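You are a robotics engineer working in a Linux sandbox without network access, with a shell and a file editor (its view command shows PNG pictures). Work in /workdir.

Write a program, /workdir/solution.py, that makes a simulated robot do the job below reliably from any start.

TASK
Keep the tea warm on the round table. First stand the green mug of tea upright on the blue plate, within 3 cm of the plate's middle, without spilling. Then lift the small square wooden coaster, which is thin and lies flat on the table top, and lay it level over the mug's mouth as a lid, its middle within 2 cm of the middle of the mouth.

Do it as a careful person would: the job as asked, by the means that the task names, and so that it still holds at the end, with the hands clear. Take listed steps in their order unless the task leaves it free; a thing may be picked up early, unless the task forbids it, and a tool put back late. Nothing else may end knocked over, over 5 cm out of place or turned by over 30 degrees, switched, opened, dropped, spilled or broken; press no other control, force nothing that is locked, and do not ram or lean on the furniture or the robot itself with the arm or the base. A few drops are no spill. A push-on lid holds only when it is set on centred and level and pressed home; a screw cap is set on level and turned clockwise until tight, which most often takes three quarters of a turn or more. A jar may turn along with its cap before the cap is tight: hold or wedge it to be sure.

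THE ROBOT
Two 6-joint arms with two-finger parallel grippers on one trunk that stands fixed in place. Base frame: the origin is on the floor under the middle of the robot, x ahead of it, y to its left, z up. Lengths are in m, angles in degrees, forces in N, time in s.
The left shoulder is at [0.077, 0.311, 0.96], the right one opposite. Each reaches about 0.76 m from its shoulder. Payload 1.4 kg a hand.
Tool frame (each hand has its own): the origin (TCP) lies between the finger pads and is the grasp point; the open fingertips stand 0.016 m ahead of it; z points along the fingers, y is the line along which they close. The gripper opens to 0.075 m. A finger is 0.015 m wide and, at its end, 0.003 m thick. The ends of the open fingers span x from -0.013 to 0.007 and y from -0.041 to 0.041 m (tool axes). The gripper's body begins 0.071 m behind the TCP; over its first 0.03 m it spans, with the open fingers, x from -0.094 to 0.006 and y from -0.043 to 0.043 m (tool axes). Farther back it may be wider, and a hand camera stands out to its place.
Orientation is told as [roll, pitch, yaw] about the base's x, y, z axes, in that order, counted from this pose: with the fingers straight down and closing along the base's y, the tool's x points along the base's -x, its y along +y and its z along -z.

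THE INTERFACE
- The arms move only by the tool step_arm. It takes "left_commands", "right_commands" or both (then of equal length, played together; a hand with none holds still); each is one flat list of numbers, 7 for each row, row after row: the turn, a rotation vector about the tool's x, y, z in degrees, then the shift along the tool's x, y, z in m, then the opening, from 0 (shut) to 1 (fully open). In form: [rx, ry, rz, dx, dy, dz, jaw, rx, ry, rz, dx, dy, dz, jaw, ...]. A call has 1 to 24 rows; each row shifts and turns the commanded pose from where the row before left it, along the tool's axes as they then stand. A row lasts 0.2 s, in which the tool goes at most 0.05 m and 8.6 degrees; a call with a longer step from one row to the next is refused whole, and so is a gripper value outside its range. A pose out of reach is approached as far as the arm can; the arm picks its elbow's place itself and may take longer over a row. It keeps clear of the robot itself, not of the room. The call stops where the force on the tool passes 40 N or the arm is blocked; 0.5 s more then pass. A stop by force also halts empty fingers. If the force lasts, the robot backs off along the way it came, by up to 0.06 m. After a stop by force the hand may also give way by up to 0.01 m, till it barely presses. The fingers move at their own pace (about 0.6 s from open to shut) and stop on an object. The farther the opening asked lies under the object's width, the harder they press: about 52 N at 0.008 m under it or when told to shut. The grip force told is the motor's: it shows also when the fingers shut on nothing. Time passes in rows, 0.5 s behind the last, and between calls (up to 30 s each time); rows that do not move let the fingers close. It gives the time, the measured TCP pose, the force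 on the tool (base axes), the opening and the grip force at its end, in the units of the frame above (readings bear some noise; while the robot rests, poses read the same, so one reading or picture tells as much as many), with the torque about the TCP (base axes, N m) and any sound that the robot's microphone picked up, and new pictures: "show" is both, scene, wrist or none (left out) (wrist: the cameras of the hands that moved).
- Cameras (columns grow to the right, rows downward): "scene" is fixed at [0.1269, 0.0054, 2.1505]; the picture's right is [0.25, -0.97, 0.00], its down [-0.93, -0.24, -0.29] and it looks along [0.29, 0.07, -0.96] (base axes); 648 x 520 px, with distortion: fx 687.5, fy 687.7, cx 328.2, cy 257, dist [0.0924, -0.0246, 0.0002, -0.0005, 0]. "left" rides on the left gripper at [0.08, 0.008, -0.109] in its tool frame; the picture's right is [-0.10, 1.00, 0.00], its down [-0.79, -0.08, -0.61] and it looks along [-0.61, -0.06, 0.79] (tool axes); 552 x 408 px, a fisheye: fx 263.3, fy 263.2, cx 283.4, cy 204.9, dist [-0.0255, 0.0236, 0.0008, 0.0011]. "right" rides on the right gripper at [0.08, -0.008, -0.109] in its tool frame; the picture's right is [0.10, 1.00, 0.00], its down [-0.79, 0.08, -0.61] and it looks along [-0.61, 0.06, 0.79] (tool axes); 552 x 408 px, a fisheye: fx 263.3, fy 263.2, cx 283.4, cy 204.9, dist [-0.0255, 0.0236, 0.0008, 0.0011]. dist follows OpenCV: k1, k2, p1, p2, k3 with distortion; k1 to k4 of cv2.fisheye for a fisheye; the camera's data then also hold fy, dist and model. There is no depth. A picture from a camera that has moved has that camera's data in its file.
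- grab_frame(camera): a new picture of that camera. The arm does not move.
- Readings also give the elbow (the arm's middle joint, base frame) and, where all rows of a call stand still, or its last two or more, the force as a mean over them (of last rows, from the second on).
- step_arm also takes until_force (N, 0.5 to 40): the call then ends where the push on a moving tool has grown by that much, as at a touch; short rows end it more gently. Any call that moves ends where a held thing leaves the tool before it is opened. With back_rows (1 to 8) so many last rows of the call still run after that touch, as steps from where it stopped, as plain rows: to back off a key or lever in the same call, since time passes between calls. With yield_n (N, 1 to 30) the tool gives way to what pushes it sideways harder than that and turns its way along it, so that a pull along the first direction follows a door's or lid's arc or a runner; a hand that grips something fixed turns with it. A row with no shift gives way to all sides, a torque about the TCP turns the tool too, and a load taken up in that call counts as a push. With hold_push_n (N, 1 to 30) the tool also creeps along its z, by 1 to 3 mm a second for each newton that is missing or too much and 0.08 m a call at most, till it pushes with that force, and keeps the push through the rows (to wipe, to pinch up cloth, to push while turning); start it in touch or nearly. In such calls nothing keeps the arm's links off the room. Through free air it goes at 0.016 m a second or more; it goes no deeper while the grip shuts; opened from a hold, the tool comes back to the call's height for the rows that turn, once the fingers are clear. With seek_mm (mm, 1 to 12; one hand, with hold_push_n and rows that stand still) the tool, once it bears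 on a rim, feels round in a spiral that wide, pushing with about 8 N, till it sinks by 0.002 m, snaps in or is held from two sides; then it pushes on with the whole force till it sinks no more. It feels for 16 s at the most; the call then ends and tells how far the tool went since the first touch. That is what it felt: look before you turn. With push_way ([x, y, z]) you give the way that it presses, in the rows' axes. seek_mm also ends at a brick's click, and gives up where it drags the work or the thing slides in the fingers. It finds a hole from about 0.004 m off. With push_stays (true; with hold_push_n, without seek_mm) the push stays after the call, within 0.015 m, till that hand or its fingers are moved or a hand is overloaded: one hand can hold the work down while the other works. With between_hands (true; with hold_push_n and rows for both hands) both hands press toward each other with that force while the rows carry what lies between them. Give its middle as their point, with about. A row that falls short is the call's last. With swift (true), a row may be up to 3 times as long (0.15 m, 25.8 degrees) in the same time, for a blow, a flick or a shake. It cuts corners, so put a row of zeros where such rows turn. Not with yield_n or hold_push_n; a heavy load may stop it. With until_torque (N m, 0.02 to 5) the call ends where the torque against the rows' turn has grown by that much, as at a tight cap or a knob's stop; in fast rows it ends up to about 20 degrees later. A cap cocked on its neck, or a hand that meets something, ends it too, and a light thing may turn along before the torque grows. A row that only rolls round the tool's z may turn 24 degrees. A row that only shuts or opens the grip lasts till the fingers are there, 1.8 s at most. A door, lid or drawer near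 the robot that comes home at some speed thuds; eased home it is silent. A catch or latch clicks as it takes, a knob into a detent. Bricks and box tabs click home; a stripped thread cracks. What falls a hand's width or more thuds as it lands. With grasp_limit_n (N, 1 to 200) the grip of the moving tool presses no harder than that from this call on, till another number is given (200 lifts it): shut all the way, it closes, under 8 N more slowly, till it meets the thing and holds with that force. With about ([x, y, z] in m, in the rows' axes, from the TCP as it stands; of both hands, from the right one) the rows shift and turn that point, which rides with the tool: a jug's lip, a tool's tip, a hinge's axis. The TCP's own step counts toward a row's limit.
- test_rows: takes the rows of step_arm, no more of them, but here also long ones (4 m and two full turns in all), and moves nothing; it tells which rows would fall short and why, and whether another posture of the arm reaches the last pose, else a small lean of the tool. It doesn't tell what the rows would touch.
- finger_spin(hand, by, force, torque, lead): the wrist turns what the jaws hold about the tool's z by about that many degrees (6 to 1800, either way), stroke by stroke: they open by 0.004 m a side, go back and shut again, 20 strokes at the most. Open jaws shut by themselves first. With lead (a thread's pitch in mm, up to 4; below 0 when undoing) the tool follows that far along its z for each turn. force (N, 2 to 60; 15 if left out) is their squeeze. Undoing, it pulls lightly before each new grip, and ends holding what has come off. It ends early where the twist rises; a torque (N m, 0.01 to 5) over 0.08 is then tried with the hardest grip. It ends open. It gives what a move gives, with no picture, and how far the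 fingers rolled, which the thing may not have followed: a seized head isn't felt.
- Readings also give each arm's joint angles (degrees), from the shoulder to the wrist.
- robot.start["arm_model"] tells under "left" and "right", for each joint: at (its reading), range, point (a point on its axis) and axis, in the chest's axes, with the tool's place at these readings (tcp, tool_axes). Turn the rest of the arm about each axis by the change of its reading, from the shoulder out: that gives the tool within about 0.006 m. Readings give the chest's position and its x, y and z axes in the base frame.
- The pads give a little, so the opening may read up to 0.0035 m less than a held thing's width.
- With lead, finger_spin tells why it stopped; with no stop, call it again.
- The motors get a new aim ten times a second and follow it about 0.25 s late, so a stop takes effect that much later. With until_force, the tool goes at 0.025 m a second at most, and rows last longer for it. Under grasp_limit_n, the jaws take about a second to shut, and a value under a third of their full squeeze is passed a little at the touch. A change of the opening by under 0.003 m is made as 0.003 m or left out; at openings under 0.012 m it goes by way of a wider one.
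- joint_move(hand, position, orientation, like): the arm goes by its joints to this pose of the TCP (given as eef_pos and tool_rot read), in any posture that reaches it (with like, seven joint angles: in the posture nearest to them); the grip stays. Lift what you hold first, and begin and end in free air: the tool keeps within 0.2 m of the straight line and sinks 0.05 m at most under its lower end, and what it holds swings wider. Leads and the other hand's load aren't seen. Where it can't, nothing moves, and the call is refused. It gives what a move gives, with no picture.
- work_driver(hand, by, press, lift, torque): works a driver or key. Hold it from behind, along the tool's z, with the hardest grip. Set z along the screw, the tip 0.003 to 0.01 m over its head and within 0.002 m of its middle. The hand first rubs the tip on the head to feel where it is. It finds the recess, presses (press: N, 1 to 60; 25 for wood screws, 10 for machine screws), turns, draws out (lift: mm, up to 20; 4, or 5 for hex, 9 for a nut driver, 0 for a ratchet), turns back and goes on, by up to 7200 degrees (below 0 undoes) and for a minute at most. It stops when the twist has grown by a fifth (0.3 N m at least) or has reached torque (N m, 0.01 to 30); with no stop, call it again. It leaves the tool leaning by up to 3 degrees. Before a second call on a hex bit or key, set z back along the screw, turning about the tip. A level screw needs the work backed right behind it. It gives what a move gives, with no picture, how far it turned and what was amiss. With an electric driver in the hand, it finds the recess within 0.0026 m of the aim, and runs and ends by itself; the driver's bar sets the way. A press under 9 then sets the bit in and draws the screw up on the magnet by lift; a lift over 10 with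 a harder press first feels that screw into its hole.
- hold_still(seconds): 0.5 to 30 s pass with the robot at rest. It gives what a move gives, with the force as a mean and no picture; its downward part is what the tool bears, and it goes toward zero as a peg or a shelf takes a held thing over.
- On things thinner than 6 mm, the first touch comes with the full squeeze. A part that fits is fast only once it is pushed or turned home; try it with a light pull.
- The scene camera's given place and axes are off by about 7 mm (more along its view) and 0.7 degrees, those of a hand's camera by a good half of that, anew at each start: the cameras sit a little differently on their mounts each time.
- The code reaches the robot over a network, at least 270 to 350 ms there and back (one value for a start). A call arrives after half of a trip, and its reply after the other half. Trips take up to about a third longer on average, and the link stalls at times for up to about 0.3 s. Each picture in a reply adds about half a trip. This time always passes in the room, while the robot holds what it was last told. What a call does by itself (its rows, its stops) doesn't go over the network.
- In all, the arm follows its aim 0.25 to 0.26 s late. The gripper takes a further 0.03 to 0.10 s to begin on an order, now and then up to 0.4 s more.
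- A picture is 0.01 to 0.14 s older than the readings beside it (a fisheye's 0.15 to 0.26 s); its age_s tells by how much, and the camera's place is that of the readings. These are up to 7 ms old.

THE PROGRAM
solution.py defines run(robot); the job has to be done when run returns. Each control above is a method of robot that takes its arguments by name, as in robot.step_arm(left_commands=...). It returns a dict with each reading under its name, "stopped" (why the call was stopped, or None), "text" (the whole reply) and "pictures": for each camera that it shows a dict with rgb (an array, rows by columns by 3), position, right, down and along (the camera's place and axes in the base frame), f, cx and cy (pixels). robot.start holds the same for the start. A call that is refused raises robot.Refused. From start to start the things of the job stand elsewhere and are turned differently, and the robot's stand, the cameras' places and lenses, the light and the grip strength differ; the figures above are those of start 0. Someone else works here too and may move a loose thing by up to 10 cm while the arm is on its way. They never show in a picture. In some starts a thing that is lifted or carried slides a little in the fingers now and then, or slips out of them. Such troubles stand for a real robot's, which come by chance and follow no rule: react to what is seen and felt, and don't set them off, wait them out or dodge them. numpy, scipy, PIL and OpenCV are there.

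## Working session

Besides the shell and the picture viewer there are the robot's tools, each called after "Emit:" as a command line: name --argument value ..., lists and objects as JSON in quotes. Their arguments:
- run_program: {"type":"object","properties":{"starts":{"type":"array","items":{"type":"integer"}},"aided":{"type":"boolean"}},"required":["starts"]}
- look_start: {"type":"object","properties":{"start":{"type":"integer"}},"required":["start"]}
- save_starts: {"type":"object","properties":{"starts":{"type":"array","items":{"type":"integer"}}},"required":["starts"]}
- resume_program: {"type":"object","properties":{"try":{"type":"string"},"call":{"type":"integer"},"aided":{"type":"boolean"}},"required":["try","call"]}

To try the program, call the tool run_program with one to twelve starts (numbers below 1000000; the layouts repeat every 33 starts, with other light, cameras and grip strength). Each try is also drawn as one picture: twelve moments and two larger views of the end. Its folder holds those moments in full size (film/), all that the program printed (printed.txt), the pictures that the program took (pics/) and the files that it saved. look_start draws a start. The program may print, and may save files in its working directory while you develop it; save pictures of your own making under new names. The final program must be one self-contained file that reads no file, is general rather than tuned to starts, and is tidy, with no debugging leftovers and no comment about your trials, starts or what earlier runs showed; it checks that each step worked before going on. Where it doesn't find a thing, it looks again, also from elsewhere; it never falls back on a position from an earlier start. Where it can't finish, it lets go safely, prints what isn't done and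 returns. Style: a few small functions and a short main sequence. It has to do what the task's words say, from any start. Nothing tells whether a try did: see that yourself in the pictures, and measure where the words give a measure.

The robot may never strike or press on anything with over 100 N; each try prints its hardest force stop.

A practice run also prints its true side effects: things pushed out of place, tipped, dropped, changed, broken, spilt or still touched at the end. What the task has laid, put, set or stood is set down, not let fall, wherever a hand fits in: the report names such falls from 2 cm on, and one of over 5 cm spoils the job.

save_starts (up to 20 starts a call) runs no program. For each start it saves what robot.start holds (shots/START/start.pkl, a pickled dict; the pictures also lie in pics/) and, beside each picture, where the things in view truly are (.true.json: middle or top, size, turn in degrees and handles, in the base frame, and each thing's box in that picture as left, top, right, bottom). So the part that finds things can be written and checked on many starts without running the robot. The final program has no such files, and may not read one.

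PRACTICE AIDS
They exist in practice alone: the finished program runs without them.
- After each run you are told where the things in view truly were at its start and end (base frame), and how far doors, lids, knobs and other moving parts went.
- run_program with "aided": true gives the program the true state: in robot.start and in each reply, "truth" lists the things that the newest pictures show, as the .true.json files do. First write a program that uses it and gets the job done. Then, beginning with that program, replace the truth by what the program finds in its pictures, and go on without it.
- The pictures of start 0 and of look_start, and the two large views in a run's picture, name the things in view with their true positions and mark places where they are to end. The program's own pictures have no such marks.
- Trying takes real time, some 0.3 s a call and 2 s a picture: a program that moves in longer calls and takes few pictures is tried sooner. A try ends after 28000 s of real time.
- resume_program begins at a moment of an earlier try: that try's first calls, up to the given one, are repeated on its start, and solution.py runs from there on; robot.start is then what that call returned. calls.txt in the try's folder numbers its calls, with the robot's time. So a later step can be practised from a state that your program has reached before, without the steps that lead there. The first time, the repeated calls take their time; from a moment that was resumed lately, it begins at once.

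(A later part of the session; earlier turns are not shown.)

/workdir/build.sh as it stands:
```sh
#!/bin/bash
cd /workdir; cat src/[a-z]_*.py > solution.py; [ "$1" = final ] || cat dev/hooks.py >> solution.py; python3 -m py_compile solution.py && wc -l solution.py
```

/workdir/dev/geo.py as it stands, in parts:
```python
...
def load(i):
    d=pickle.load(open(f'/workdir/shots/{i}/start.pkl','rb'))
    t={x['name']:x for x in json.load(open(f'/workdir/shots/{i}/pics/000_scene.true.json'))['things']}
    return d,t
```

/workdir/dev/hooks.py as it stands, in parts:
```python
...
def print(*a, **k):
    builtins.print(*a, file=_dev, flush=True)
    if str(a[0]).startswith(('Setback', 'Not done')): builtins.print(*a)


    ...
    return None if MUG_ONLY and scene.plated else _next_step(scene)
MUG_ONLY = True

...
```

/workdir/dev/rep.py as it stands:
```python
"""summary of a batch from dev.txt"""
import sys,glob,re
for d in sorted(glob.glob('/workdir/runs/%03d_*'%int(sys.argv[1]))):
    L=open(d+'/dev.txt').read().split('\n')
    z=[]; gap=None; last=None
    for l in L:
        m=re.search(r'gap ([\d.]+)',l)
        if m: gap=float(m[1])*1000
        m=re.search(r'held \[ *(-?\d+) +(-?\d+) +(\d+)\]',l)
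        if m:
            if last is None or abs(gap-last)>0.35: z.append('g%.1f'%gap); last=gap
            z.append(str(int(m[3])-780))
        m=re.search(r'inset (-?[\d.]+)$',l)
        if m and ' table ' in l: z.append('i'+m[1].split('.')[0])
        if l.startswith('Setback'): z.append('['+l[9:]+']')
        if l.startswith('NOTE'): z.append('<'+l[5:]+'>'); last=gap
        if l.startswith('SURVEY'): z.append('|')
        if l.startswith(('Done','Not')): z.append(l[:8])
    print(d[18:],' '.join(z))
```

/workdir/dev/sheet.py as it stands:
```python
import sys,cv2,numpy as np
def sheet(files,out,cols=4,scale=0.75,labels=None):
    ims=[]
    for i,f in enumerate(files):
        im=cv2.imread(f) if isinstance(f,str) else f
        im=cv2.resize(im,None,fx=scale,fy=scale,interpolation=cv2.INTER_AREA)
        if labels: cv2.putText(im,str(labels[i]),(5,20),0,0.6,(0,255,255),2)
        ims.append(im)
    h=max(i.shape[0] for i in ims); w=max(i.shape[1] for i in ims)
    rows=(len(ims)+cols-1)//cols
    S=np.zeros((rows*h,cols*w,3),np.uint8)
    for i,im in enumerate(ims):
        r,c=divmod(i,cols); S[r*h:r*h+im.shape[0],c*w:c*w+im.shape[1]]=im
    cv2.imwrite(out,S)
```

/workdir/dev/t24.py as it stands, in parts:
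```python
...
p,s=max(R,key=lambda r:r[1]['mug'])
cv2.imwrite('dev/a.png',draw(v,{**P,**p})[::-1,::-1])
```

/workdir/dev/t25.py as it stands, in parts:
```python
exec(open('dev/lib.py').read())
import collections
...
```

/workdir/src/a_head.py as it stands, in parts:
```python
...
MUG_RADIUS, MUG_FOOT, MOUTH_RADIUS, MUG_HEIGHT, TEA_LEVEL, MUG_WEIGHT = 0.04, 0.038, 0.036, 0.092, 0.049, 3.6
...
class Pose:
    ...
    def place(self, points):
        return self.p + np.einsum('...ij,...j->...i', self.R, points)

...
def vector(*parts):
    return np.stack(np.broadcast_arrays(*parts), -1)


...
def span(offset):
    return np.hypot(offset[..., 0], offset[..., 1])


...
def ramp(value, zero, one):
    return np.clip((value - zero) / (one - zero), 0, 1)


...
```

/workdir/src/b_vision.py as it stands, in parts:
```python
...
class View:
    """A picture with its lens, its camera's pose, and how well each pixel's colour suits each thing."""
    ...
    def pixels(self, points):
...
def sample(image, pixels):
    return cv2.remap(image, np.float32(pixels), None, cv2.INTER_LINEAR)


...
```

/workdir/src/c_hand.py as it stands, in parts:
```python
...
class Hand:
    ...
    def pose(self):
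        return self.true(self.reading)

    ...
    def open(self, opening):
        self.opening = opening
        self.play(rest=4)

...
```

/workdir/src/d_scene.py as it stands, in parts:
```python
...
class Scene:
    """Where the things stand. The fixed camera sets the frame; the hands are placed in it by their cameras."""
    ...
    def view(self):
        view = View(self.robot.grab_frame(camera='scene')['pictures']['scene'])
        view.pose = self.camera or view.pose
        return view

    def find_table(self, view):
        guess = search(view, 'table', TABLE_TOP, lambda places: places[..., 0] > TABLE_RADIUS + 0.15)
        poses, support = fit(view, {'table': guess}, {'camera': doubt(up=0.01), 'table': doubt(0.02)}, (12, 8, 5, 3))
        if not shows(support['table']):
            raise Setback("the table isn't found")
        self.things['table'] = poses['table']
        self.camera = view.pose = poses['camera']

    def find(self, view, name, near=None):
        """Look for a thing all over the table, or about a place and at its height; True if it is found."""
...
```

```bash
cd /workdir && ls shots | tr '\n' ' '; ls shots/12 shots/12/pics; cat > dev/t26.py <<'E'
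exec(open('dev/lib.py').read())
ims=[];labs=[]
for s in sorted(map(int,os.listdir('shots'))):
    st=pickle.load(open('shots/%d/start.pkl'%s,'rb'))
    class R: start=st
    v=View(st['pictures']['scene']); sc=Scene(R)
    try:
        sc.find_table(v); sc.find(v,'plate'); ok=sc.find(v,'mug')
    except Setback: continue
    if not ok: continue
    m=sc['mug']; px=v.pixels(m.place(Z*MUG_HEIGHT))
    # dark share predicted for each level
    g=vector(*np.mgrid[-0.033:0.033:0.001,-0.033:0.033:0.001],MUG_HEIGHT).reshape(-1,3); g=g[span(g)<0.033]+m.p
    dark=ramp(sample(v.rgb,v.pixels(g)[None])[0].sum(-1),330,170)
    d=g-v.pose.p; d/=-d[:,2:]
    L=np.arange(0.01,0.09,0.001)
    sco=[((ramp(span(g+d*l-m.p),0.0365,0.0335)-dark)**2).mean() for l in L]
    print(s,'%.0f'%(L[np.argmin(sco)]*1000),end=' | ')
    x,y=np.int32(px); ims.append(np.array(st['pictures']['scene']['rgb'])[y-32:y+32,x-32:x+32,::-1]); labs.append(s)
sheet(ims,'dev/a.png',10,2.5,labs)
E
python3 dev/t26.py
```

```text
0 1 10 11 12 13 14 15 16 17 18 19 2 20 21 22 23 24 25 26 27 28 29 3 30 31 32 4 5 6 7 8 9 shots/12:
pics
start.pkl

shots/12/pics:
000_left.json
000_left.png
000_left.true.json
000_right.json
000_right.png
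000_right.true.json
000_scene.json
000_scene.png
000_scene.true.json
0 44 | 1 44 | 2 43 | 3 43 | 4 45 | 5 41 | 6 49 | 7 49 | 8 45 | 9 42 | 10 42 | 11 41 | 12 44 | 13 46 | 14 42 | 15 34 | 16 41 | 17 42 | 18 41 | 19 44 | 20 45 | 21 37 | 22 43 | 23 42 | 24 42 | 25 13 | 26 42 | 27 44 | 28 42 | 29 33 | 30 41 | 31 45 | 32 41 | 
```

View /workdir/dev/a.png

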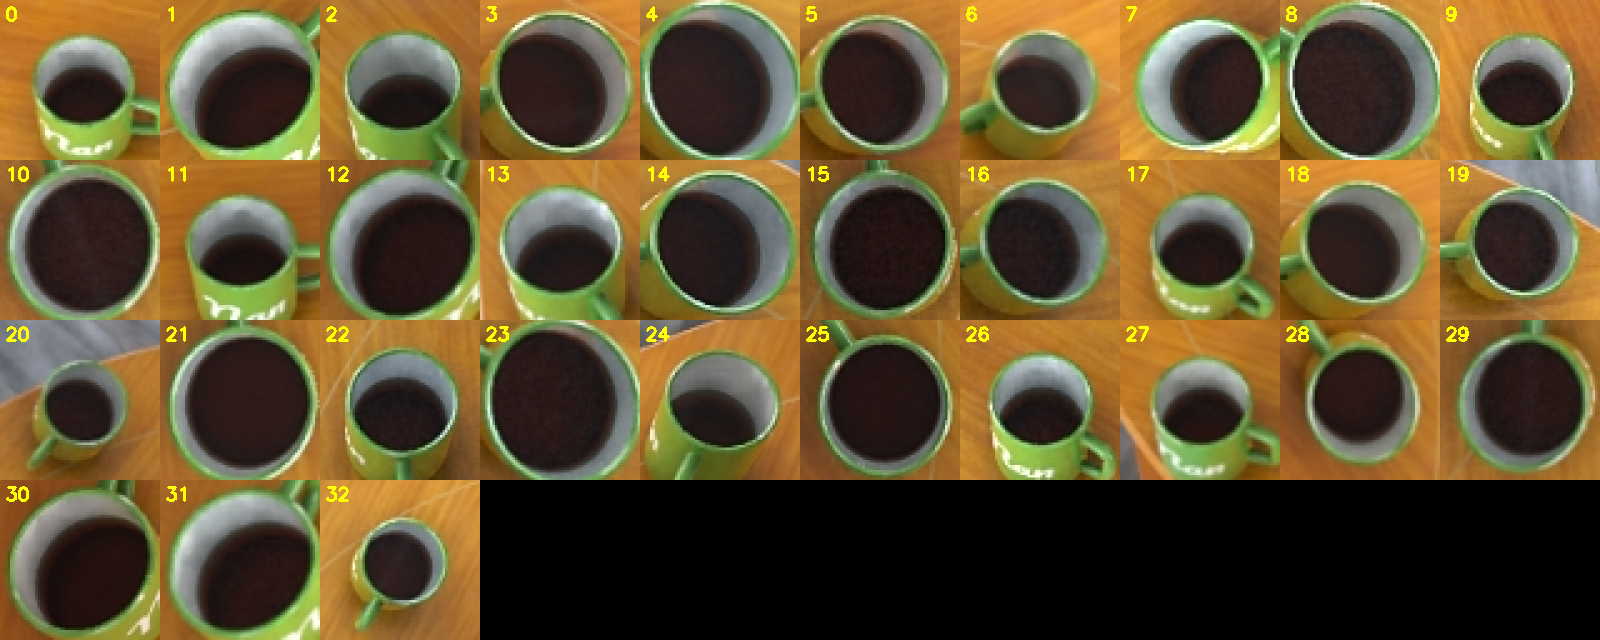

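```bash
cd /workdir && sed -i 's/^MUG_ONLY = True/MUG_ONLY = False/; s/^DROP = {.*/DROP = {}/' dev/hooks.py && ./build.sh
```

```text
1221 solution.py
```

Emit:
run_program --starts '[0,1,2,3,19,21,22,23,25,27,30,32]' --aided true

```text
start 0: the program ran to its end; ended at 158 s after 86 calls; force stops 0; side effects: none; picture: runs/023_start0/film.png
truly, at the start (base frame, m): green mug middle [0.674, 0.167, 0.826], turned -90.0 degrees; waffle plate top [0.61, -0.043, 0.786], turned -81.0 degrees; wooden coaster middle [0.55, -0.285, 0.783], turned -88.0 degrees; side plate middle [0.61, -0.043, 0.79], turned -81.0 degrees
truly, at the end (base frame, m): green mug middle [0.608, -0.06, 0.832], turned -112.0 degrees; waffle plate top [0.61, -0.043, 0.786], turned -81.0 degrees; wooden coaster middle [0.606, -0.041, 0.881], turned -150.0 degrees
truly, parts that move: bamboo turntable turns from 0 (shut) to 360 (open) degrees: 0 at the start, 0 to 0 on the way, 0 at the end

start 1: the program ran to its end; ended at 157 s after 89 calls; force stops 0; side effects: none; picture: runs/023_start1/film.png
truly, at the start (base frame, m): green mug middle [0.537, 0.23, 0.826], turned -90.0 degrees; waffle plate top [0.63, 0.005, 0.786], turned 78.0 degrees; wooden coaster middle [0.543, -0.203, 0.783], turned 114.0 degrees
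truly, at the end (base frame, m): green mug middle [0.627, -0.011, 0.832], turned -107.0 degrees; waffle plate top [0.63, 0.005, 0.786], turned 78.0 degrees; wooden coaster middle [0.627, 0.018, 0.881], turned 44.0 degrees
truly, parts that move: bamboo turntable turns from 0 (shut) to 360 (open) degrees: 0 at the start, 0 to 0 on the way, 0 at the end

start 2: the program ran to its end; ended at 157 s after 89 calls; force stops 0; side effects: none; picture: runs/023_start2/film.png
truly, at the start (base frame, m): green mug middle [0.625, 0.204, 0.826], turned -90.0 degrees; waffle plate top [0.577, -0.009, 0.786], turned 129.0 degrees; wooden coaster middle [0.627, -0.217, 0.783], turned 97.0 degrees; side plate middle [0.577, -0.009, 0.79], turned 129.0 degrees
truly, at the end (base frame, m): green mug middle [0.577, -0.028, 0.832], turned -107.0 degrees; waffle plate top [0.577, -0.009, 0.786], turned 129.0 degrees; wooden coaster middle [0.577, -0.005, 0.881], turned 30.0 degrees
truly, parts that move: bamboo turntable turns from 0 (shut) to 360 (open) degrees: 0 at the start, 0 to 0 on the way, 0 at the end

start 3: the program ran to its end; ended at 151 s after 84 calls; force stops 0; side effects: none; picture: runs/023_start3/film.png
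truly, at the start (base frame, m): green mug middle [0.616, 0.221, 0.826], turned -90.0 degrees; waffle plate top [0.525, 0.003, 0.786], turned -166.0 degrees; wooden coaster middle [0.548, -0.19, 0.783], turned 171.0 degrees; side plate middle [0.525, 0.003, 0.79], turned -166.0 degrees
truly, at the end (base frame, m): green mug middle [0.527, -0.016, 0.832], turned -104.0 degrees; waffle plate top [0.525, 0.003, 0.786], turned -166.0 degrees; wooden coaster middle [0.528, 0.011, 0.881], turned 108.0 degrees
truly, parts that move: bamboo turntable turns from 0 (shut) to 360 (open) degrees: 0 at the start, 0 to 0 on the way, 0 at the end

start 19: the program ran to its end; ended at 170 s after 100 calls; force stops 0; side effects: none; picture: runs/023_start19/film.png
truly, at the start (base frame, m): green mug middle [0.511, 0.195, 0.826], turned -90.0 degrees; waffle plate top [0.616, -0.098, 0.786], turned -97.0 degrees; wooden coaster middle [0.565, -0.284, 0.783], turned -87.0 degrees; side plate middle [0.616, -0.098, 0.79], turned -97.0 degrees
truly, at the end (base frame, m): green mug middle [0.615, -0.114, 0.832], turned -111.0 degrees; waffle plate top [0.616, -0.098, 0.786], turned -97.0 degrees; wooden coaster middle [0.615, -0.091, 0.881], turned -155.0 degrees
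truly, parts that move: bamboo turntable turns from 0 (shut) to 360 (open) degrees: 0 at the start, 0 to 0 on the way, 0 at the end

start 21: the program ran to its end; ended at 231 s after 131 calls; force stops 0; side effects: none; picture: runs/023_start21/film.png
truly, at the start (base frame, m): green mug middle [0.565, 0.166, 0.826], turned -90.0 degrees; waffle plate top [0.617, -0.024, 0.786], turned -78.0 degrees; wooden coaster middle [0.51, -0.276, 0.783], turned 96.0 degrees; side plate middle [0.617, -0.024, 0.79], turned -78.0 degrees
truly, at the end (base frame, m): green mug middle [0.625, -0.042, 0.832], turned -92.0 degrees; waffle plate top [0.617, -0.024, 0.786], turned -78.0 degrees; wooden coaster middle [0.623, -0.02, 0.881], turned 36.0 degrees
truly, parts that move: bamboo turntable turns from 0 (shut) to 360 (open) degrees: 0 at the start, 0 to 0 on the way, 0 at the end
Setback: the mug has left the fingers

start 22: the program ran to its end; ended at 143 s after 82 calls; force stops 0; side effects: none; picture: runs/023_start22/film.png
truly, at the start (base frame, m): green mug middle [0.575, 0.218, 0.826], turned -90.0 degrees; waffle plate top [0.666, 0.038, 0.786], turned 176.0 degrees; wooden coaster middle [0.578, -0.194, 0.783], turned 167.0 degrees; side plate middle [0.666, 0.038, 0.79], turned 176.0 degrees
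truly, at the end (base frame, m): green mug middle [0.664, 0.023, 0.832], turned -103.0 degrees; waffle plate top [0.666, 0.038, 0.786], turned 176.0 degrees; wooden coaster middle [0.659, 0.046, 0.881], turned 106.0 degrees
truly, parts that move: bamboo turntable turns from 0 (shut) to 360 (open) degrees: 0 at the start, 0 to 0 on the way, 0 at the end

start 23: the program ran to its end; ended at 185 s after 105 calls; force stops 0; side effects: none; picture: runs/023_start23/film.png
truly, at the start (base frame, m): green mug middle [0.637, 0.17, 0.826], turned -90.0 degrees; waffle plate top [0.672, -0.013, 0.786], turned 180.0 degrees; wooden coaster middle [0.549, -0.225, 0.783], turned 138.0 degrees
truly, at the end (base frame, m): green mug middle [0.677, -0.032, 0.832], turned -99.0 degrees; waffle plate top [0.672, -0.013, 0.786], turned 180.0 degrees; wooden coaster middle [0.674, -0.004, 0.881], turned 82.0 degrees
truly, parts that move: bamboo turntable turns from 0 (shut) to 360 (open) degrees: 0 at the start, 0 to 0 on the way, 0 at the end
Setback: the mug has left the fingers

start 25: the program ran to its end; ended at 205 s after 119 calls; force stops 0; side effects: none; picture: runs/023_start25/film.png
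truly, at the start (base frame, m): green mug middle [0.697, 0.2, 0.826], turned -90.0 degrees; waffle plate top [0.618, -0.087, 0.786], turned 6.0 degrees; wooden coaster middle [0.638, -0.271, 0.783], turned 170.0 degrees; side plate middle [0.618, -0.087, 0.79], turned 6.0 degrees
truly, at the end (base frame, m): green mug middle [0.616, -0.108, 0.832], turned -102.0 degrees; waffle plate top [0.618, -0.087, 0.786], turned 6.0 degrees; wooden coaster middle [0.614, -0.087, 0.881], turned 105.0 degrees
truly, parts that move: bamboo turntable turns from 0 (shut) to 360 (open) degrees: 0 at the start, 0 to 0 on the way, 0 at the end
Setback: the mug has left the fingers

start 27: the program ran to its end; ended at 166 s after 90 calls; force stops 0; side effects: none; picture: runs/023_start27/film.png
truly, at the start (base frame, m): green mug middle [0.58, 0.22, 0.826], turned -90.0 degrees; waffle plate top [0.601, -0.013, 0.786], turned 99.0 degrees; wooden coaster middle [0.654, -0.224, 0.783], turned -174.0 degrees; side plate middle [0.601, -0.013, 0.79], turned 99.0 degrees
truly, at the end (base frame, m): green mug middle [0.601, -0.03, 0.832], turned -106.0 degrees; waffle plate top [0.601, -0.013, 0.786], turned 99.0 degrees; wooden coaster middle [0.598, -0.012, 0.881], turned 120.0 degrees
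truly, parts that move: bamboo turntable turns from 0 (shut) to 360 (open) degrees: 0 at the start, 0 to 0 on the way, 0 at the end

start 30: the program ran to its end; ended at 627 s after 288 calls; force stops 0; side effects: coaster was dragged, not carried; picture: runs/023_start30/film.png
truly, at the start (base frame, m): green mug middle [0.684, 0.172, 0.826], turned -90.0 degrees; waffle plate top [0.553, -0.082, 0.786], turned 93.0 degrees; wooden coaster middle [0.635, -0.292, 0.783], turned 151.0 degrees; side plate middle [0.553, -0.082, 0.79], turned 93.0 degrees
truly, at the end (base frame, m): green mug middle [0.555, -0.097, 0.832], turned -111.0 degrees; waffle plate top [0.553, -0.082, 0.786], turned 93.0 degrees; wooden coaster middle [0.709, -0.358, 0.783], turned 151.0 degrees
truly, parts that move: bamboo turntable turns from 0 (shut) to 360 (open) degrees: 0 at the start, 0 to 0 on the way, 0 at the end
he coaster doesn't follow the finger
Setback: the right hand doesn't see the coaster where it was
Setback: stopped in row 10 (right hand): the arm was blocked (hand on something outside); the commanded pose is now the measured one
Setback: stopped in row 10 (right hand): the arm was blocked (hand on something outside); the commanded pose is now the measured one
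Setback: stopped in row 10 (right hand): the arm was blocked (hand on something outside); the commanded pose is now the measured one
Setback: the coaster doesn't follow the finger
Setback: stopped in row 12 (right hand): the arm was blocked (hand on something outside); the commanded pose is now the measured one
Setback: stopped in row 12 (right hand): the arm was blocked (hand on something outside); the commanded pose is now the measured one
Setback: stopped in row 12 (right hand): the arm was blocked (hand on something outside); the commanded pose is now the measured one
Setback: stopped in row 13 (right hand): the arm was blocked (hand on something outside); the commanded pose is now the measured one
Setback: a pose is out of reach
Setback: stopped in row 12 (right hand): the arm was blocked (hand on something outside); the commanded pose is now the measured one
Setback: stopped in row 13 (right hand): the arm was blocked (hand on something outside); the commanded pose is now the measured one
Setback: stopped in row 12 (right hand): the arm was blocked (hand on something outside); the commanded pose is now the measured one
Setback: stopped in row 13 (right hand): the arm was blocked (hand on something outside); the commanded pose is now the measured one
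Setback: stopped in row 12 (right hand): the arm was blocked (hand on something outside); the commanded pose is now the measured one
Setback: a pose is out of reach
Setback: stopped in row 13 (right hand): the arm was blocked (hand on something outside); the commanded pose is now the measured one
Setback: stopped in row 12 (right hand): the arm was blocked (hand on something outside); the commanded pose is now the measured one
Setback: stopped in row 13 (right hand): the arm was blocked (hand on something outside); the commanded pose is now the measured one
Setback: stopped in row 12 (right hand): the arm was blocked (hand on something outside); the commanded pose is now the measured one
Setback: stopped in row 12 (right hand): the arm was blocked (hand on something outside); the commanded pose is now the measured one
Not done: the lid on the mug.

start 32: the program ran to its end; ended at 191 s after 105 calls; force stops 0; side effects: none; picture: runs/023_start32/film.png
truly, at the start (base frame, m): green mug middle [0.548, 0.157, 0.826], turned -90.0 degrees; waffle plate top [0.545, -0.067, 0.786], turned 75.0 degrees; wooden coaster middle [0.571, -0.275, 0.783], turned 157.0 degrees; side plate middle [0.545, -0.067, 0.79], turned 75.0 degrees
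truly, at the end (base frame, m): green mug middle [0.546, -0.086, 0.832], turned -110.0 degrees; waffle plate top [0.545, -0.067, 0.786], turned 75.0 degrees; wooden coaster middle [0.553, -0.062, 0.881], turned 80.0 degrees
truly, parts that move: bamboo turntable turns from 0 (shut) to 360 (open) degrees: 0 at the start, 0 to 0 on the way, 0 at the end
Setback: the mug has left the fingers
```

```bash
cd /workdir; python3 dev/rep.py 23 | cut -c1-700; sed -n '24,85p' runs/023_start30/dev.txt | sed -E 's/trim \[[^]]*\]//' | cut -c1-260
```

```text
start0 | <dip 34 gap 0.0082> 1 11 11 28 20 20 8 | i35 i31 i30 i27 | g4.6 56 137 127 108 100 | Done: th
start1 | <dip 34 gap 0.0086> 9 12 10 28 17 9 | i31 i21 i19 i18 i17 | g4.5 55 135 127 105 112 99 | Done: th
start19 | <dip 25 gap 0.0065> 4 17 12 6 8 10 11 10 31 24 19 8 | i87 i39 i30 i28 | g4.6 60 136 126 112 100 | Done: th
start2 | <dip 42 gap 0.0084> 5 12 6 31 22 20 10 | i80 i34 i33 i26 | g4.6 53 139 124 129 112 100 | Done: th
start21 | <dip 37 gap 0.0074> 5 10 10 [the mug has left the fingers] | <dip 34 gap 0.0090> 8 13 g10.9 9 g3.9 7 3 | <dip 33 gap 0.0070> 2 7 13 29 g5.9 16 11 | i38 i30 i29 i23 | g4.7 57 138 126 110 99 | Done: th
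start22 | <dip 31 gap 0.0086> 8 14 27 17 9 | i92 i40 i30 i28 | g4.5 57 141 125 112 99 | Done: th
start23 | <dip 25 gap 0.0072> 1 [the mug has left the fingers] | <dip 25 gap 0.0058> 2 4 g5.4 12 g4.3 30 19 20 8 | i42 i31 i26 | g4.7 59 131 120 124 110 100 | Done: th
start25 | <dip 24 gap 0.0038> 2 3 g3.2 4 7 6 7 11 12 [the mug has left the fingers] | <dip 24 gap 0.0064> 1 g5.8 10 17 27 30 g3.5 14 13 8 | i70 i29 i29 i27 | g4.6 56 140 126 109 101 | Done: th
start27 | <dip 37 gap 0.0083> 6 9 11 31 19 19 8 | i82 i34 i29 i28 i28 i28 | g4.5 57 136 125 108 98 | Done: th
start3 | <dip 58 gap 0.0078> 8 16 9 28 19 9 | i89 i38 i30 i28 | g4.7 57 142 126 113 100 | Done: th
start30 | <dip 39 gap 0.0084> 3 11 12 11 32 17 8 | [the right hand doesn't see the coaster where it was] | i137 [the coaster doesn't follow the finger] | i127 i87 [the right hand doesn't see the coaster where it was] | [stopped in row 10 (right hand): the arm was blocked (hand on something outside); the commanded pose is now the measured one] | [stopped in row 10 (right hand): the arm was blocked (hand on something outside); the commanded pose is now the measured one] | [stopped in row 10 (right hand): the arm was blocked (hand on something outside); the commanded pose is now the measured one] | i118 [the coaster doesn't follow the finger] | [stopped in row 12 (right hand): the arm was block
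start32 | <dip 46 gap 0.0080> 10 14 11 [the mug has left the fingers] | <lean False [557 120 780] [0. 0.] 98/109 98/109 87/110 27/113 true tilt 0> <dip 43 gap 0.0084> 19 21 30 g7.9 13 18 10 | i69 i31 i28 | g4.5 62 147 126 108 98 | Done: th
   look 022_left plate err [-4 -6 -8] [ 2.9  0.7 -1.1] chg [-2 -1  1] miss [-3 -2  0] [ 0.4  0.8 -0.2] t104/121 p22/21 c6/6|t104/121 p22/21 c5/6|m61/69|m61/69 held [657 135 792] tilt [ 0.9 -0.4] grip [ 63 -37  49] 
 23 t44 l move_mug/drive/drive [651 124 872] miss [ 1 -2 -1] F [14.9, -4.0, -5.6] gap 0.0084   q [-16.6  48.5 -18.8  99.6   3.5  -5.1]
   look 024_left plate err [-2 -5 -8] [ 3.2  0.6 -1.1] chg [1 1 0] miss [ 2  0 -1] [ 0.3  0.1 -0.1] t77/90 p36/36 c17/21|t76/89 p36/36 c17/21|m62/69|m62/69 held [642  91 791] tilt [-0.1  0.1] grip [ 63 -37  49] 
 25 t47 l move_mug/drive/drive [631  78 893] miss [ 0 -1  0] F [5.0, -1.6, -5.4] gap 0.0084   q [-21.6  45.7 -18.3 101.6   4.7  -6.2]
   look 026_left plate err [-1 -4 -7] [ 3.5  0.4 -1.7] chg [2 1 1] miss [ 2 -1  1] [-0.1 -0.6 -0.7] t67/89 p37/36 c38/40|t67/90 p38/36 c38/40|m64/69|m64/69 held [621  45 812] tilt [-0.8  0.1] grip [ 63 -37  49] 
 27 t52 l move_mug/drive/drive [573 -56 879] miss [1 3 0] F [-7.2, 4.8, -3.9] gap 0.0084   q [-36.2  49.8 -23.  103.3   8.9  -9.6]
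   look 028_left plate err [ 0 -2 -8] [ 3.6 -0.4 -1.8] chg [ 1  2 -1] miss [ 1  4 -1] [ 0.4 -0.4 -0.1] t38/80 p44/44 c12/13|t38/80 p44/44 c12/13|m64/69|m64/69 held [556 -84 797] tilt [-0.3 -0.9] grip [ 63 -37  49] 
 29 t55 l move/drive/drive [575 -55 870] miss [1 0 3] F [5.5, -3.5, -2.2] gap 0.0084   q [-36.2  50.3 -21.7 101.    9.1  -9.7]
 30 t57 l move/drive/drive [575 -56 867] miss [ 1 -1  0] F [-6.9, 5.7, -1.4] gap 0.0084   q [-36.2  50.4 -21.4 100.4   9.   -9.5]
   look 031_left plate err [ 1 -2 -7] [ 3.5 -0.7 -1.7] chg [1 0 1] miss [ 2 -1  2] [-0.5 -0.7  0. ] t33/80 p45/44 c14/15|t33/80 p45/44 c13/15|m63/69|m63/69 held [559 -86 788] tilt [-0.9 -0.1] grip [ 63 -37  49] 
 32 t60 l set_down/let_go/relax [576 -55 869] miss [1 1 0] F [2.9, -1.6, 1.0] gap 0.0084   q [-36.1  50.4 -21.4 100.5   8.9  -9.6]
 33 t62 l set_down/let_go/open [576 -55 869] miss [0 1 0] F [2.8, -1.1, 0.2] gap 0.0407   q [-36.1  50.4 -21.3 100.4   8.9  -9.5]
 34 t64 l move/drive/drive [576 -55 929] miss [0 0 0] F [-4.4, 4.5, -2.5] gap 0.0407   q [-36.1  47.5 -29.7 111.4   8.9  -9.5]
 35 t69 l travel/drive/drive [ 331  432 1032] miss [1 2 2] F [-0.3, -0.9, 0.3] gap 0.0407   q [ 35.5  -3.9   6.4 158.7 -27.4  48.3]
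SURVEY {'table': ([1011, -29, 780], 0), 'plate': ([554, -89, 780], 0), 'mug': ([561, -88, 786], -111), 'coaster': ([636, -299, 780], 61)} inset 127 m34/34 p91/91 m34/34 c46/49
TRUTH {'green mug': ([0.555, -0.097, 0.832], -111.0, 0), 'waffle plate': ([0.553, -0.082, 0.786], 93.0, None), 'wooden coaster': ([0.635, -0.292, 0.783], 151.0, 0)}
 37 t75 r travel/drive/drive [ 639 -295  888] miss [0 0 5] F [-7.4, -0.4, -0.8] gap 0.0000   q [  0.5  50.7 -33.1 127.1  -0.2   0.3]
   look 038_right coaster err [-1 -7  4] [-0.6 -1.8  0.3] chg [-1 -7  4] miss [-1 -7  9] [-0.5 -2.1  0.5] t109/144 p35/36 m17/18 c62/64|t109/144 p35/36 m17/18 c62/64  
 39 t79 r move/drive/drive [ 640 -298  831] miss [ 1 -3  2] F [0.9, 0.3, 1.6] gap 0.0000   q [  0.8  55.8 -29.  119.6  -0.2   1.3]
   look 040_right coaster err [-1 -7  4] [-0.6 -1.8  0.3] chg [0 0 0] miss [ 0 -3  2] [-0.  -0.3 -0. ] t116/138 p31/31 m0/0 c9/80|t116/138 p31/31 m0/0 c9/80  
Setback: the right hand doesn't see the coaster where it was
 41 t82 r withdraw/let_go/relax [ 640 -299  831] miss [ 0 -1  0] F [-2.2, 0.4, -0.3] gap 0.0000   q [  0.8  55.9 -29.2 119.8  -0.1   1.2]
 42 t84 r move/drive/drive [ 639 -299  891] miss [-1 -1  0] F [-0.9, -1.1, -2.8] gap 0.0000   q [  0.8  52.8 -37.2 130.6  -0.2   1.2]
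 43 t87 r travel/drive/drive [ 331 -432 1034] miss [ 1 -2  4] F [1.6, 0.2, 1.5] gap 0.0000   q [-31.9  -5.8   9.8 155.6  23.8 -46.9]
SURVEY {'table': ([1011, -29, 780], 0), 'plate': ([554, -89, 780], 0), 'mug': ([561, -88, 786], -111), 'coaster': ([711, -365, 780], 61)} inset 138 m34/34 p91/91 m34/34 c44/48
TRUTH {'green mug': ([0.555, -0.097, 0.832], -111.0, 0), 'waffle plate': ([0.553, -0.082, 0.786], 93.0, None), 'wooden coaster': ([0.709, -0.358, 0.783], 151.0, 0)}
 45 t93 r travel/drive/drive [ 708 -361  886] miss [-1  0  5] F [-3.7, 0.0, -1.3] gap 0.0000   q [ -4.8  60.5 -43.5 114.9   0.1   0.5]
   look 046_right coaster err [-2 -7  4] [-0.4 -1.8  0.1] chg [-1  0  0] miss [-2  0  5] [0.2 0.1 0.2] t95/119 p0/0 m0/0 c56/59|t95/119 p0/0 m0/0 c56/59  
 47 t96 r move/drive/drive [ 708 -360  831] miss [-1  0  4] F [1.9, 0.7, 1.8] gap 0.0000   q [ -4.7  63.3 -35.7 103.8   0.    0.5]
   look 048_right coaster err [-2 -7  5] [-0.3 -1.7  0.2] chg [-1  0  0] miss [-2  1  4] [ 0.2 -0.3  0.2] t85/102 p0/0 m0/0 c72/80|t85/102 p0/0 m0/0 c72/80  
 49 t99 r move/drive/drive [ 709 -362  803] miss [ 0 -1  1] F [-9.5, 1.3, 1.4] gap 0.0000   q [ -4.8  66.6 -36.  101.1  -0.3   0.5]
 50 t101 r move/drive/drive [ 709 -362  801] miss [ 0 -1 -1] F [-3.1, 0.4, 6.0] gap 0.0000   q [ -4.8  66.7 -35.6 100.6  -0.4   0.6]
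 51 t103 r move/drive/drive [ 648 -346  796] miss [-3 -3 -6] F [5.3, -1.5, 2.6] gap 0.0000   q [-3.7 52.9 -7.3 87.  -0.9  1.2]
   look 052_right table err [-17   9   5] [-0.6 -2.  -2.3] chg [-15  16   1] miss [-18  13  -5] [-0.1  0.6 -2.5] t82/94 p0/0 m0/0 c12/61|t84/94 p0/0 m0/0 c46/48  inset 137.1
Setback: the coaster doesn't follow the finger
 53 t107 l travel/drive/drive [ 380  371 1080] miss [0 1 0] F [-3.7, -0.9, -3.8] gap 0.0407   q [ 22.9   2.8 -10.4 167.3 -30.9  49.3]
 54 t109 r withdraw/let_go/relax [ 634 -330  798] miss [1 0 1] F [6.0, -0.8, -2.8] gap 0.0000   q [-3.6 52.8 -7.5 87.3 -1.3  1.2]
 55 t111 r move/drive/drive [ 635 -331  859] miss [2 0 2] F [0.1, 0.8, -4.4] gap 0.0000   q [ -3.7  46.4 -10.7  96.5  -0.8   1.3]
 56 t114 r travel/drive/drive [ 380 -374 1079] miss [ 0 -4 -1] F [0.5, -0.1, 0.1] gap 0.0000   q [-22.1   8.  -14.  167.8  29.  -53.9]
SURVEY {'table': ([1011, -29, 780], 0), 'plate': ([554, -89, 780], 0), 'mug': ([561, -88, 786], -111), 'coaster': ([711, -365, 780], 61)} inset 138 m34/34 p91/91 m34/34 c44/48
TRUTH {'green mug': ([0.555, -0.097, 0.832], -111.0, 0), 'waffle plate': ([0.553, -0.082, 0.786], 93.0, None), 'wooden coaster': ([0.709, -0.358, 0.783], 151.0, 0)}
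 58 t120 r travel/drive/drive [ 705 -360  886] miss [-3 -4  6] F [-6.3, 0.2, 0.3] gap 0.0000   q [ -4.6  61.7 -43.3 113.5   5.7 -49.1]
   look 059_right coaster err [-2 -6  4] [-0.3 -1.2  0.2] chg [ 15 -16  -1] miss [ 13 -20   5] [0.4 0.4 2.5] t132/144 p22/26 m24/43 c36/82|t133/144 p25/26 m29/43 c80/82  
 60 t123 r move/drive/drive [ 709 -360  830] miss [ 1 -4  5] F [-0.7, -0.5, 2.6] gap 0.0000   q [ -2.3  60.7 -27.6  97.4   1.7 -46.2]
   look 061_right coaster err [-2 -7  5] [-0.3 -1.3  0.3] chg [-1  0  1] miss [ 0 -4  5] [-0.1 -0.8  0.1] t116/137 p27/28 m11/24 c71/83|t116/137 p27/28 m11/24 c71/83  
 62 t126 r move/drive/drive [ 707 -357  823] miss [-1 -1 -2] F [-11.1, -0.4, 1.4] gap 0.0000   q [ -2.1  61.5 -28.2  98.1   1.6 -45.6]
   look 063_right coaster err [-3 -7  5] [-0.3 -1.3  0.4] chg [0 0 0] miss [-1 -1 -2] [ 0.3  0.2 -0.1] t114/137 p27/27 m14/23 c73/81|t114/137 p27/27 m13/23 c73/81  
 64 t129 r move/drive/drive [ 709 -356  803] miss [1 1 3] F [-1.3, -0.7, 1.8] gap 0.0000   q [ -1.8  64.1 -28.3  95.5   1.3 -45.7]
 65 t132 r move/drive/drive [ 707 -355  798] miss [-1  1 -2] F [-1.3, 0.5, 6.4] gap 0.0000   q [ -1.7  64.1 -26.9  93.9   1.1 -45.6]
 66 t134 r move/drive/drive [ 647 -343  794] miss [-2  0 -6] F [6.2, -0.7, 3.7] gap 0.0000   q [ -0.6  52.1  -2.   81.7   0.3 -44.8]
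   look 067_right table err [-3 -5  5] [-0.4 -1.7 -0.5] chg [0 2 1] miss [-2  2 -6] [-0.   0.1 -0.9] t85/126 p21/22 m8/34 c16/64|t85/125 p20/22 m7/34 c20/64  inset 127.7
 68 t138 r move/drive/drive [ 587 -334  795] miss [-2  2 -6] F [7.3, -1.9, 1.6] gap 0.0000   q [ -0.2  42.1  18.2  71.4   1.3 -45. ]
   look 069_right table err [-3 -5  5] [-0.4 -1.7 -0.5] chg [0 0 0] miss [-3  2 -6] [ 0.4 -0.   0.3] t62/144 p26/29 m9/26 c15/60|t66/145 p26/27 m9/26 c14/59  inset 87.3
Setback: the right hand doesn't see the coaster where it was
 70 t141 r withdraw/let_go/relax [ 588 -335  796] miss [ 1 -1  1] F [0.5, -0.1, -1.3] gap 0.0000   q [ -0.2  42.1  18.2  71.    1.1 -45. ]
 71 t144 r move/drive/drive [ 588 -334  858] miss [1 0 4] F [-0.4, 0.2, -1.9] gap 0.0000   q [ -0.1  33.1  16.   82.    1.  -44.9]
 72 t147 r travel/drive/drive [ 379 -369 1079] miss [-1  1 -1] F [-4.5, 0.6, -3.8] gap 0.0000   q [-19.6   2.2  -7.2 164.6  27.7 -49.6]
SURVEY {'table': ([1011, -29, 780], 0), 'plate': ([554, -89, 780], 0), 'mug': ([561, -88, 786], -111), 'coaster': ([710, -365, 780], 62)} inset 138 m34/34 p91/91 m34/34 c45/48
TRUTH {'green mug': ([0.555, -0.097, 0.832], -111.0, 0), 'waffle plate': ([0.553, -0.082, 0.786], 93.0, None), 'wooden coaster': ([0.709, -0.358, 0.783], 151.0, 0)}
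 74 t153 r travel/drive/drive [ 708 -363  892] miss [ 0 -2 11] F [-7.7, 0.2, -0.2] gap 0.0000   q [ -5.3  60.5 -44.1 114.8   0.9  -0.3]
   look 075_right coaster err [-2 -8  5] [-0.3 -1.7 -0.1] chg [ 0 -3 -1] miss [ 0 -5 10] [ 0.2 -0.6  0.6] t101/121 p0/0 m0/0 c54/54|t101/121 p0/0 m0/0 c54/54  
 76 t156 r move/drive/drive [ 708 -361  831] miss [ 0 -1  5] F [7.3, -1.3, 1.5] gap 0.0000   q [ -4.7  63.3 -35.8 103.6   0.2   0. ]
```

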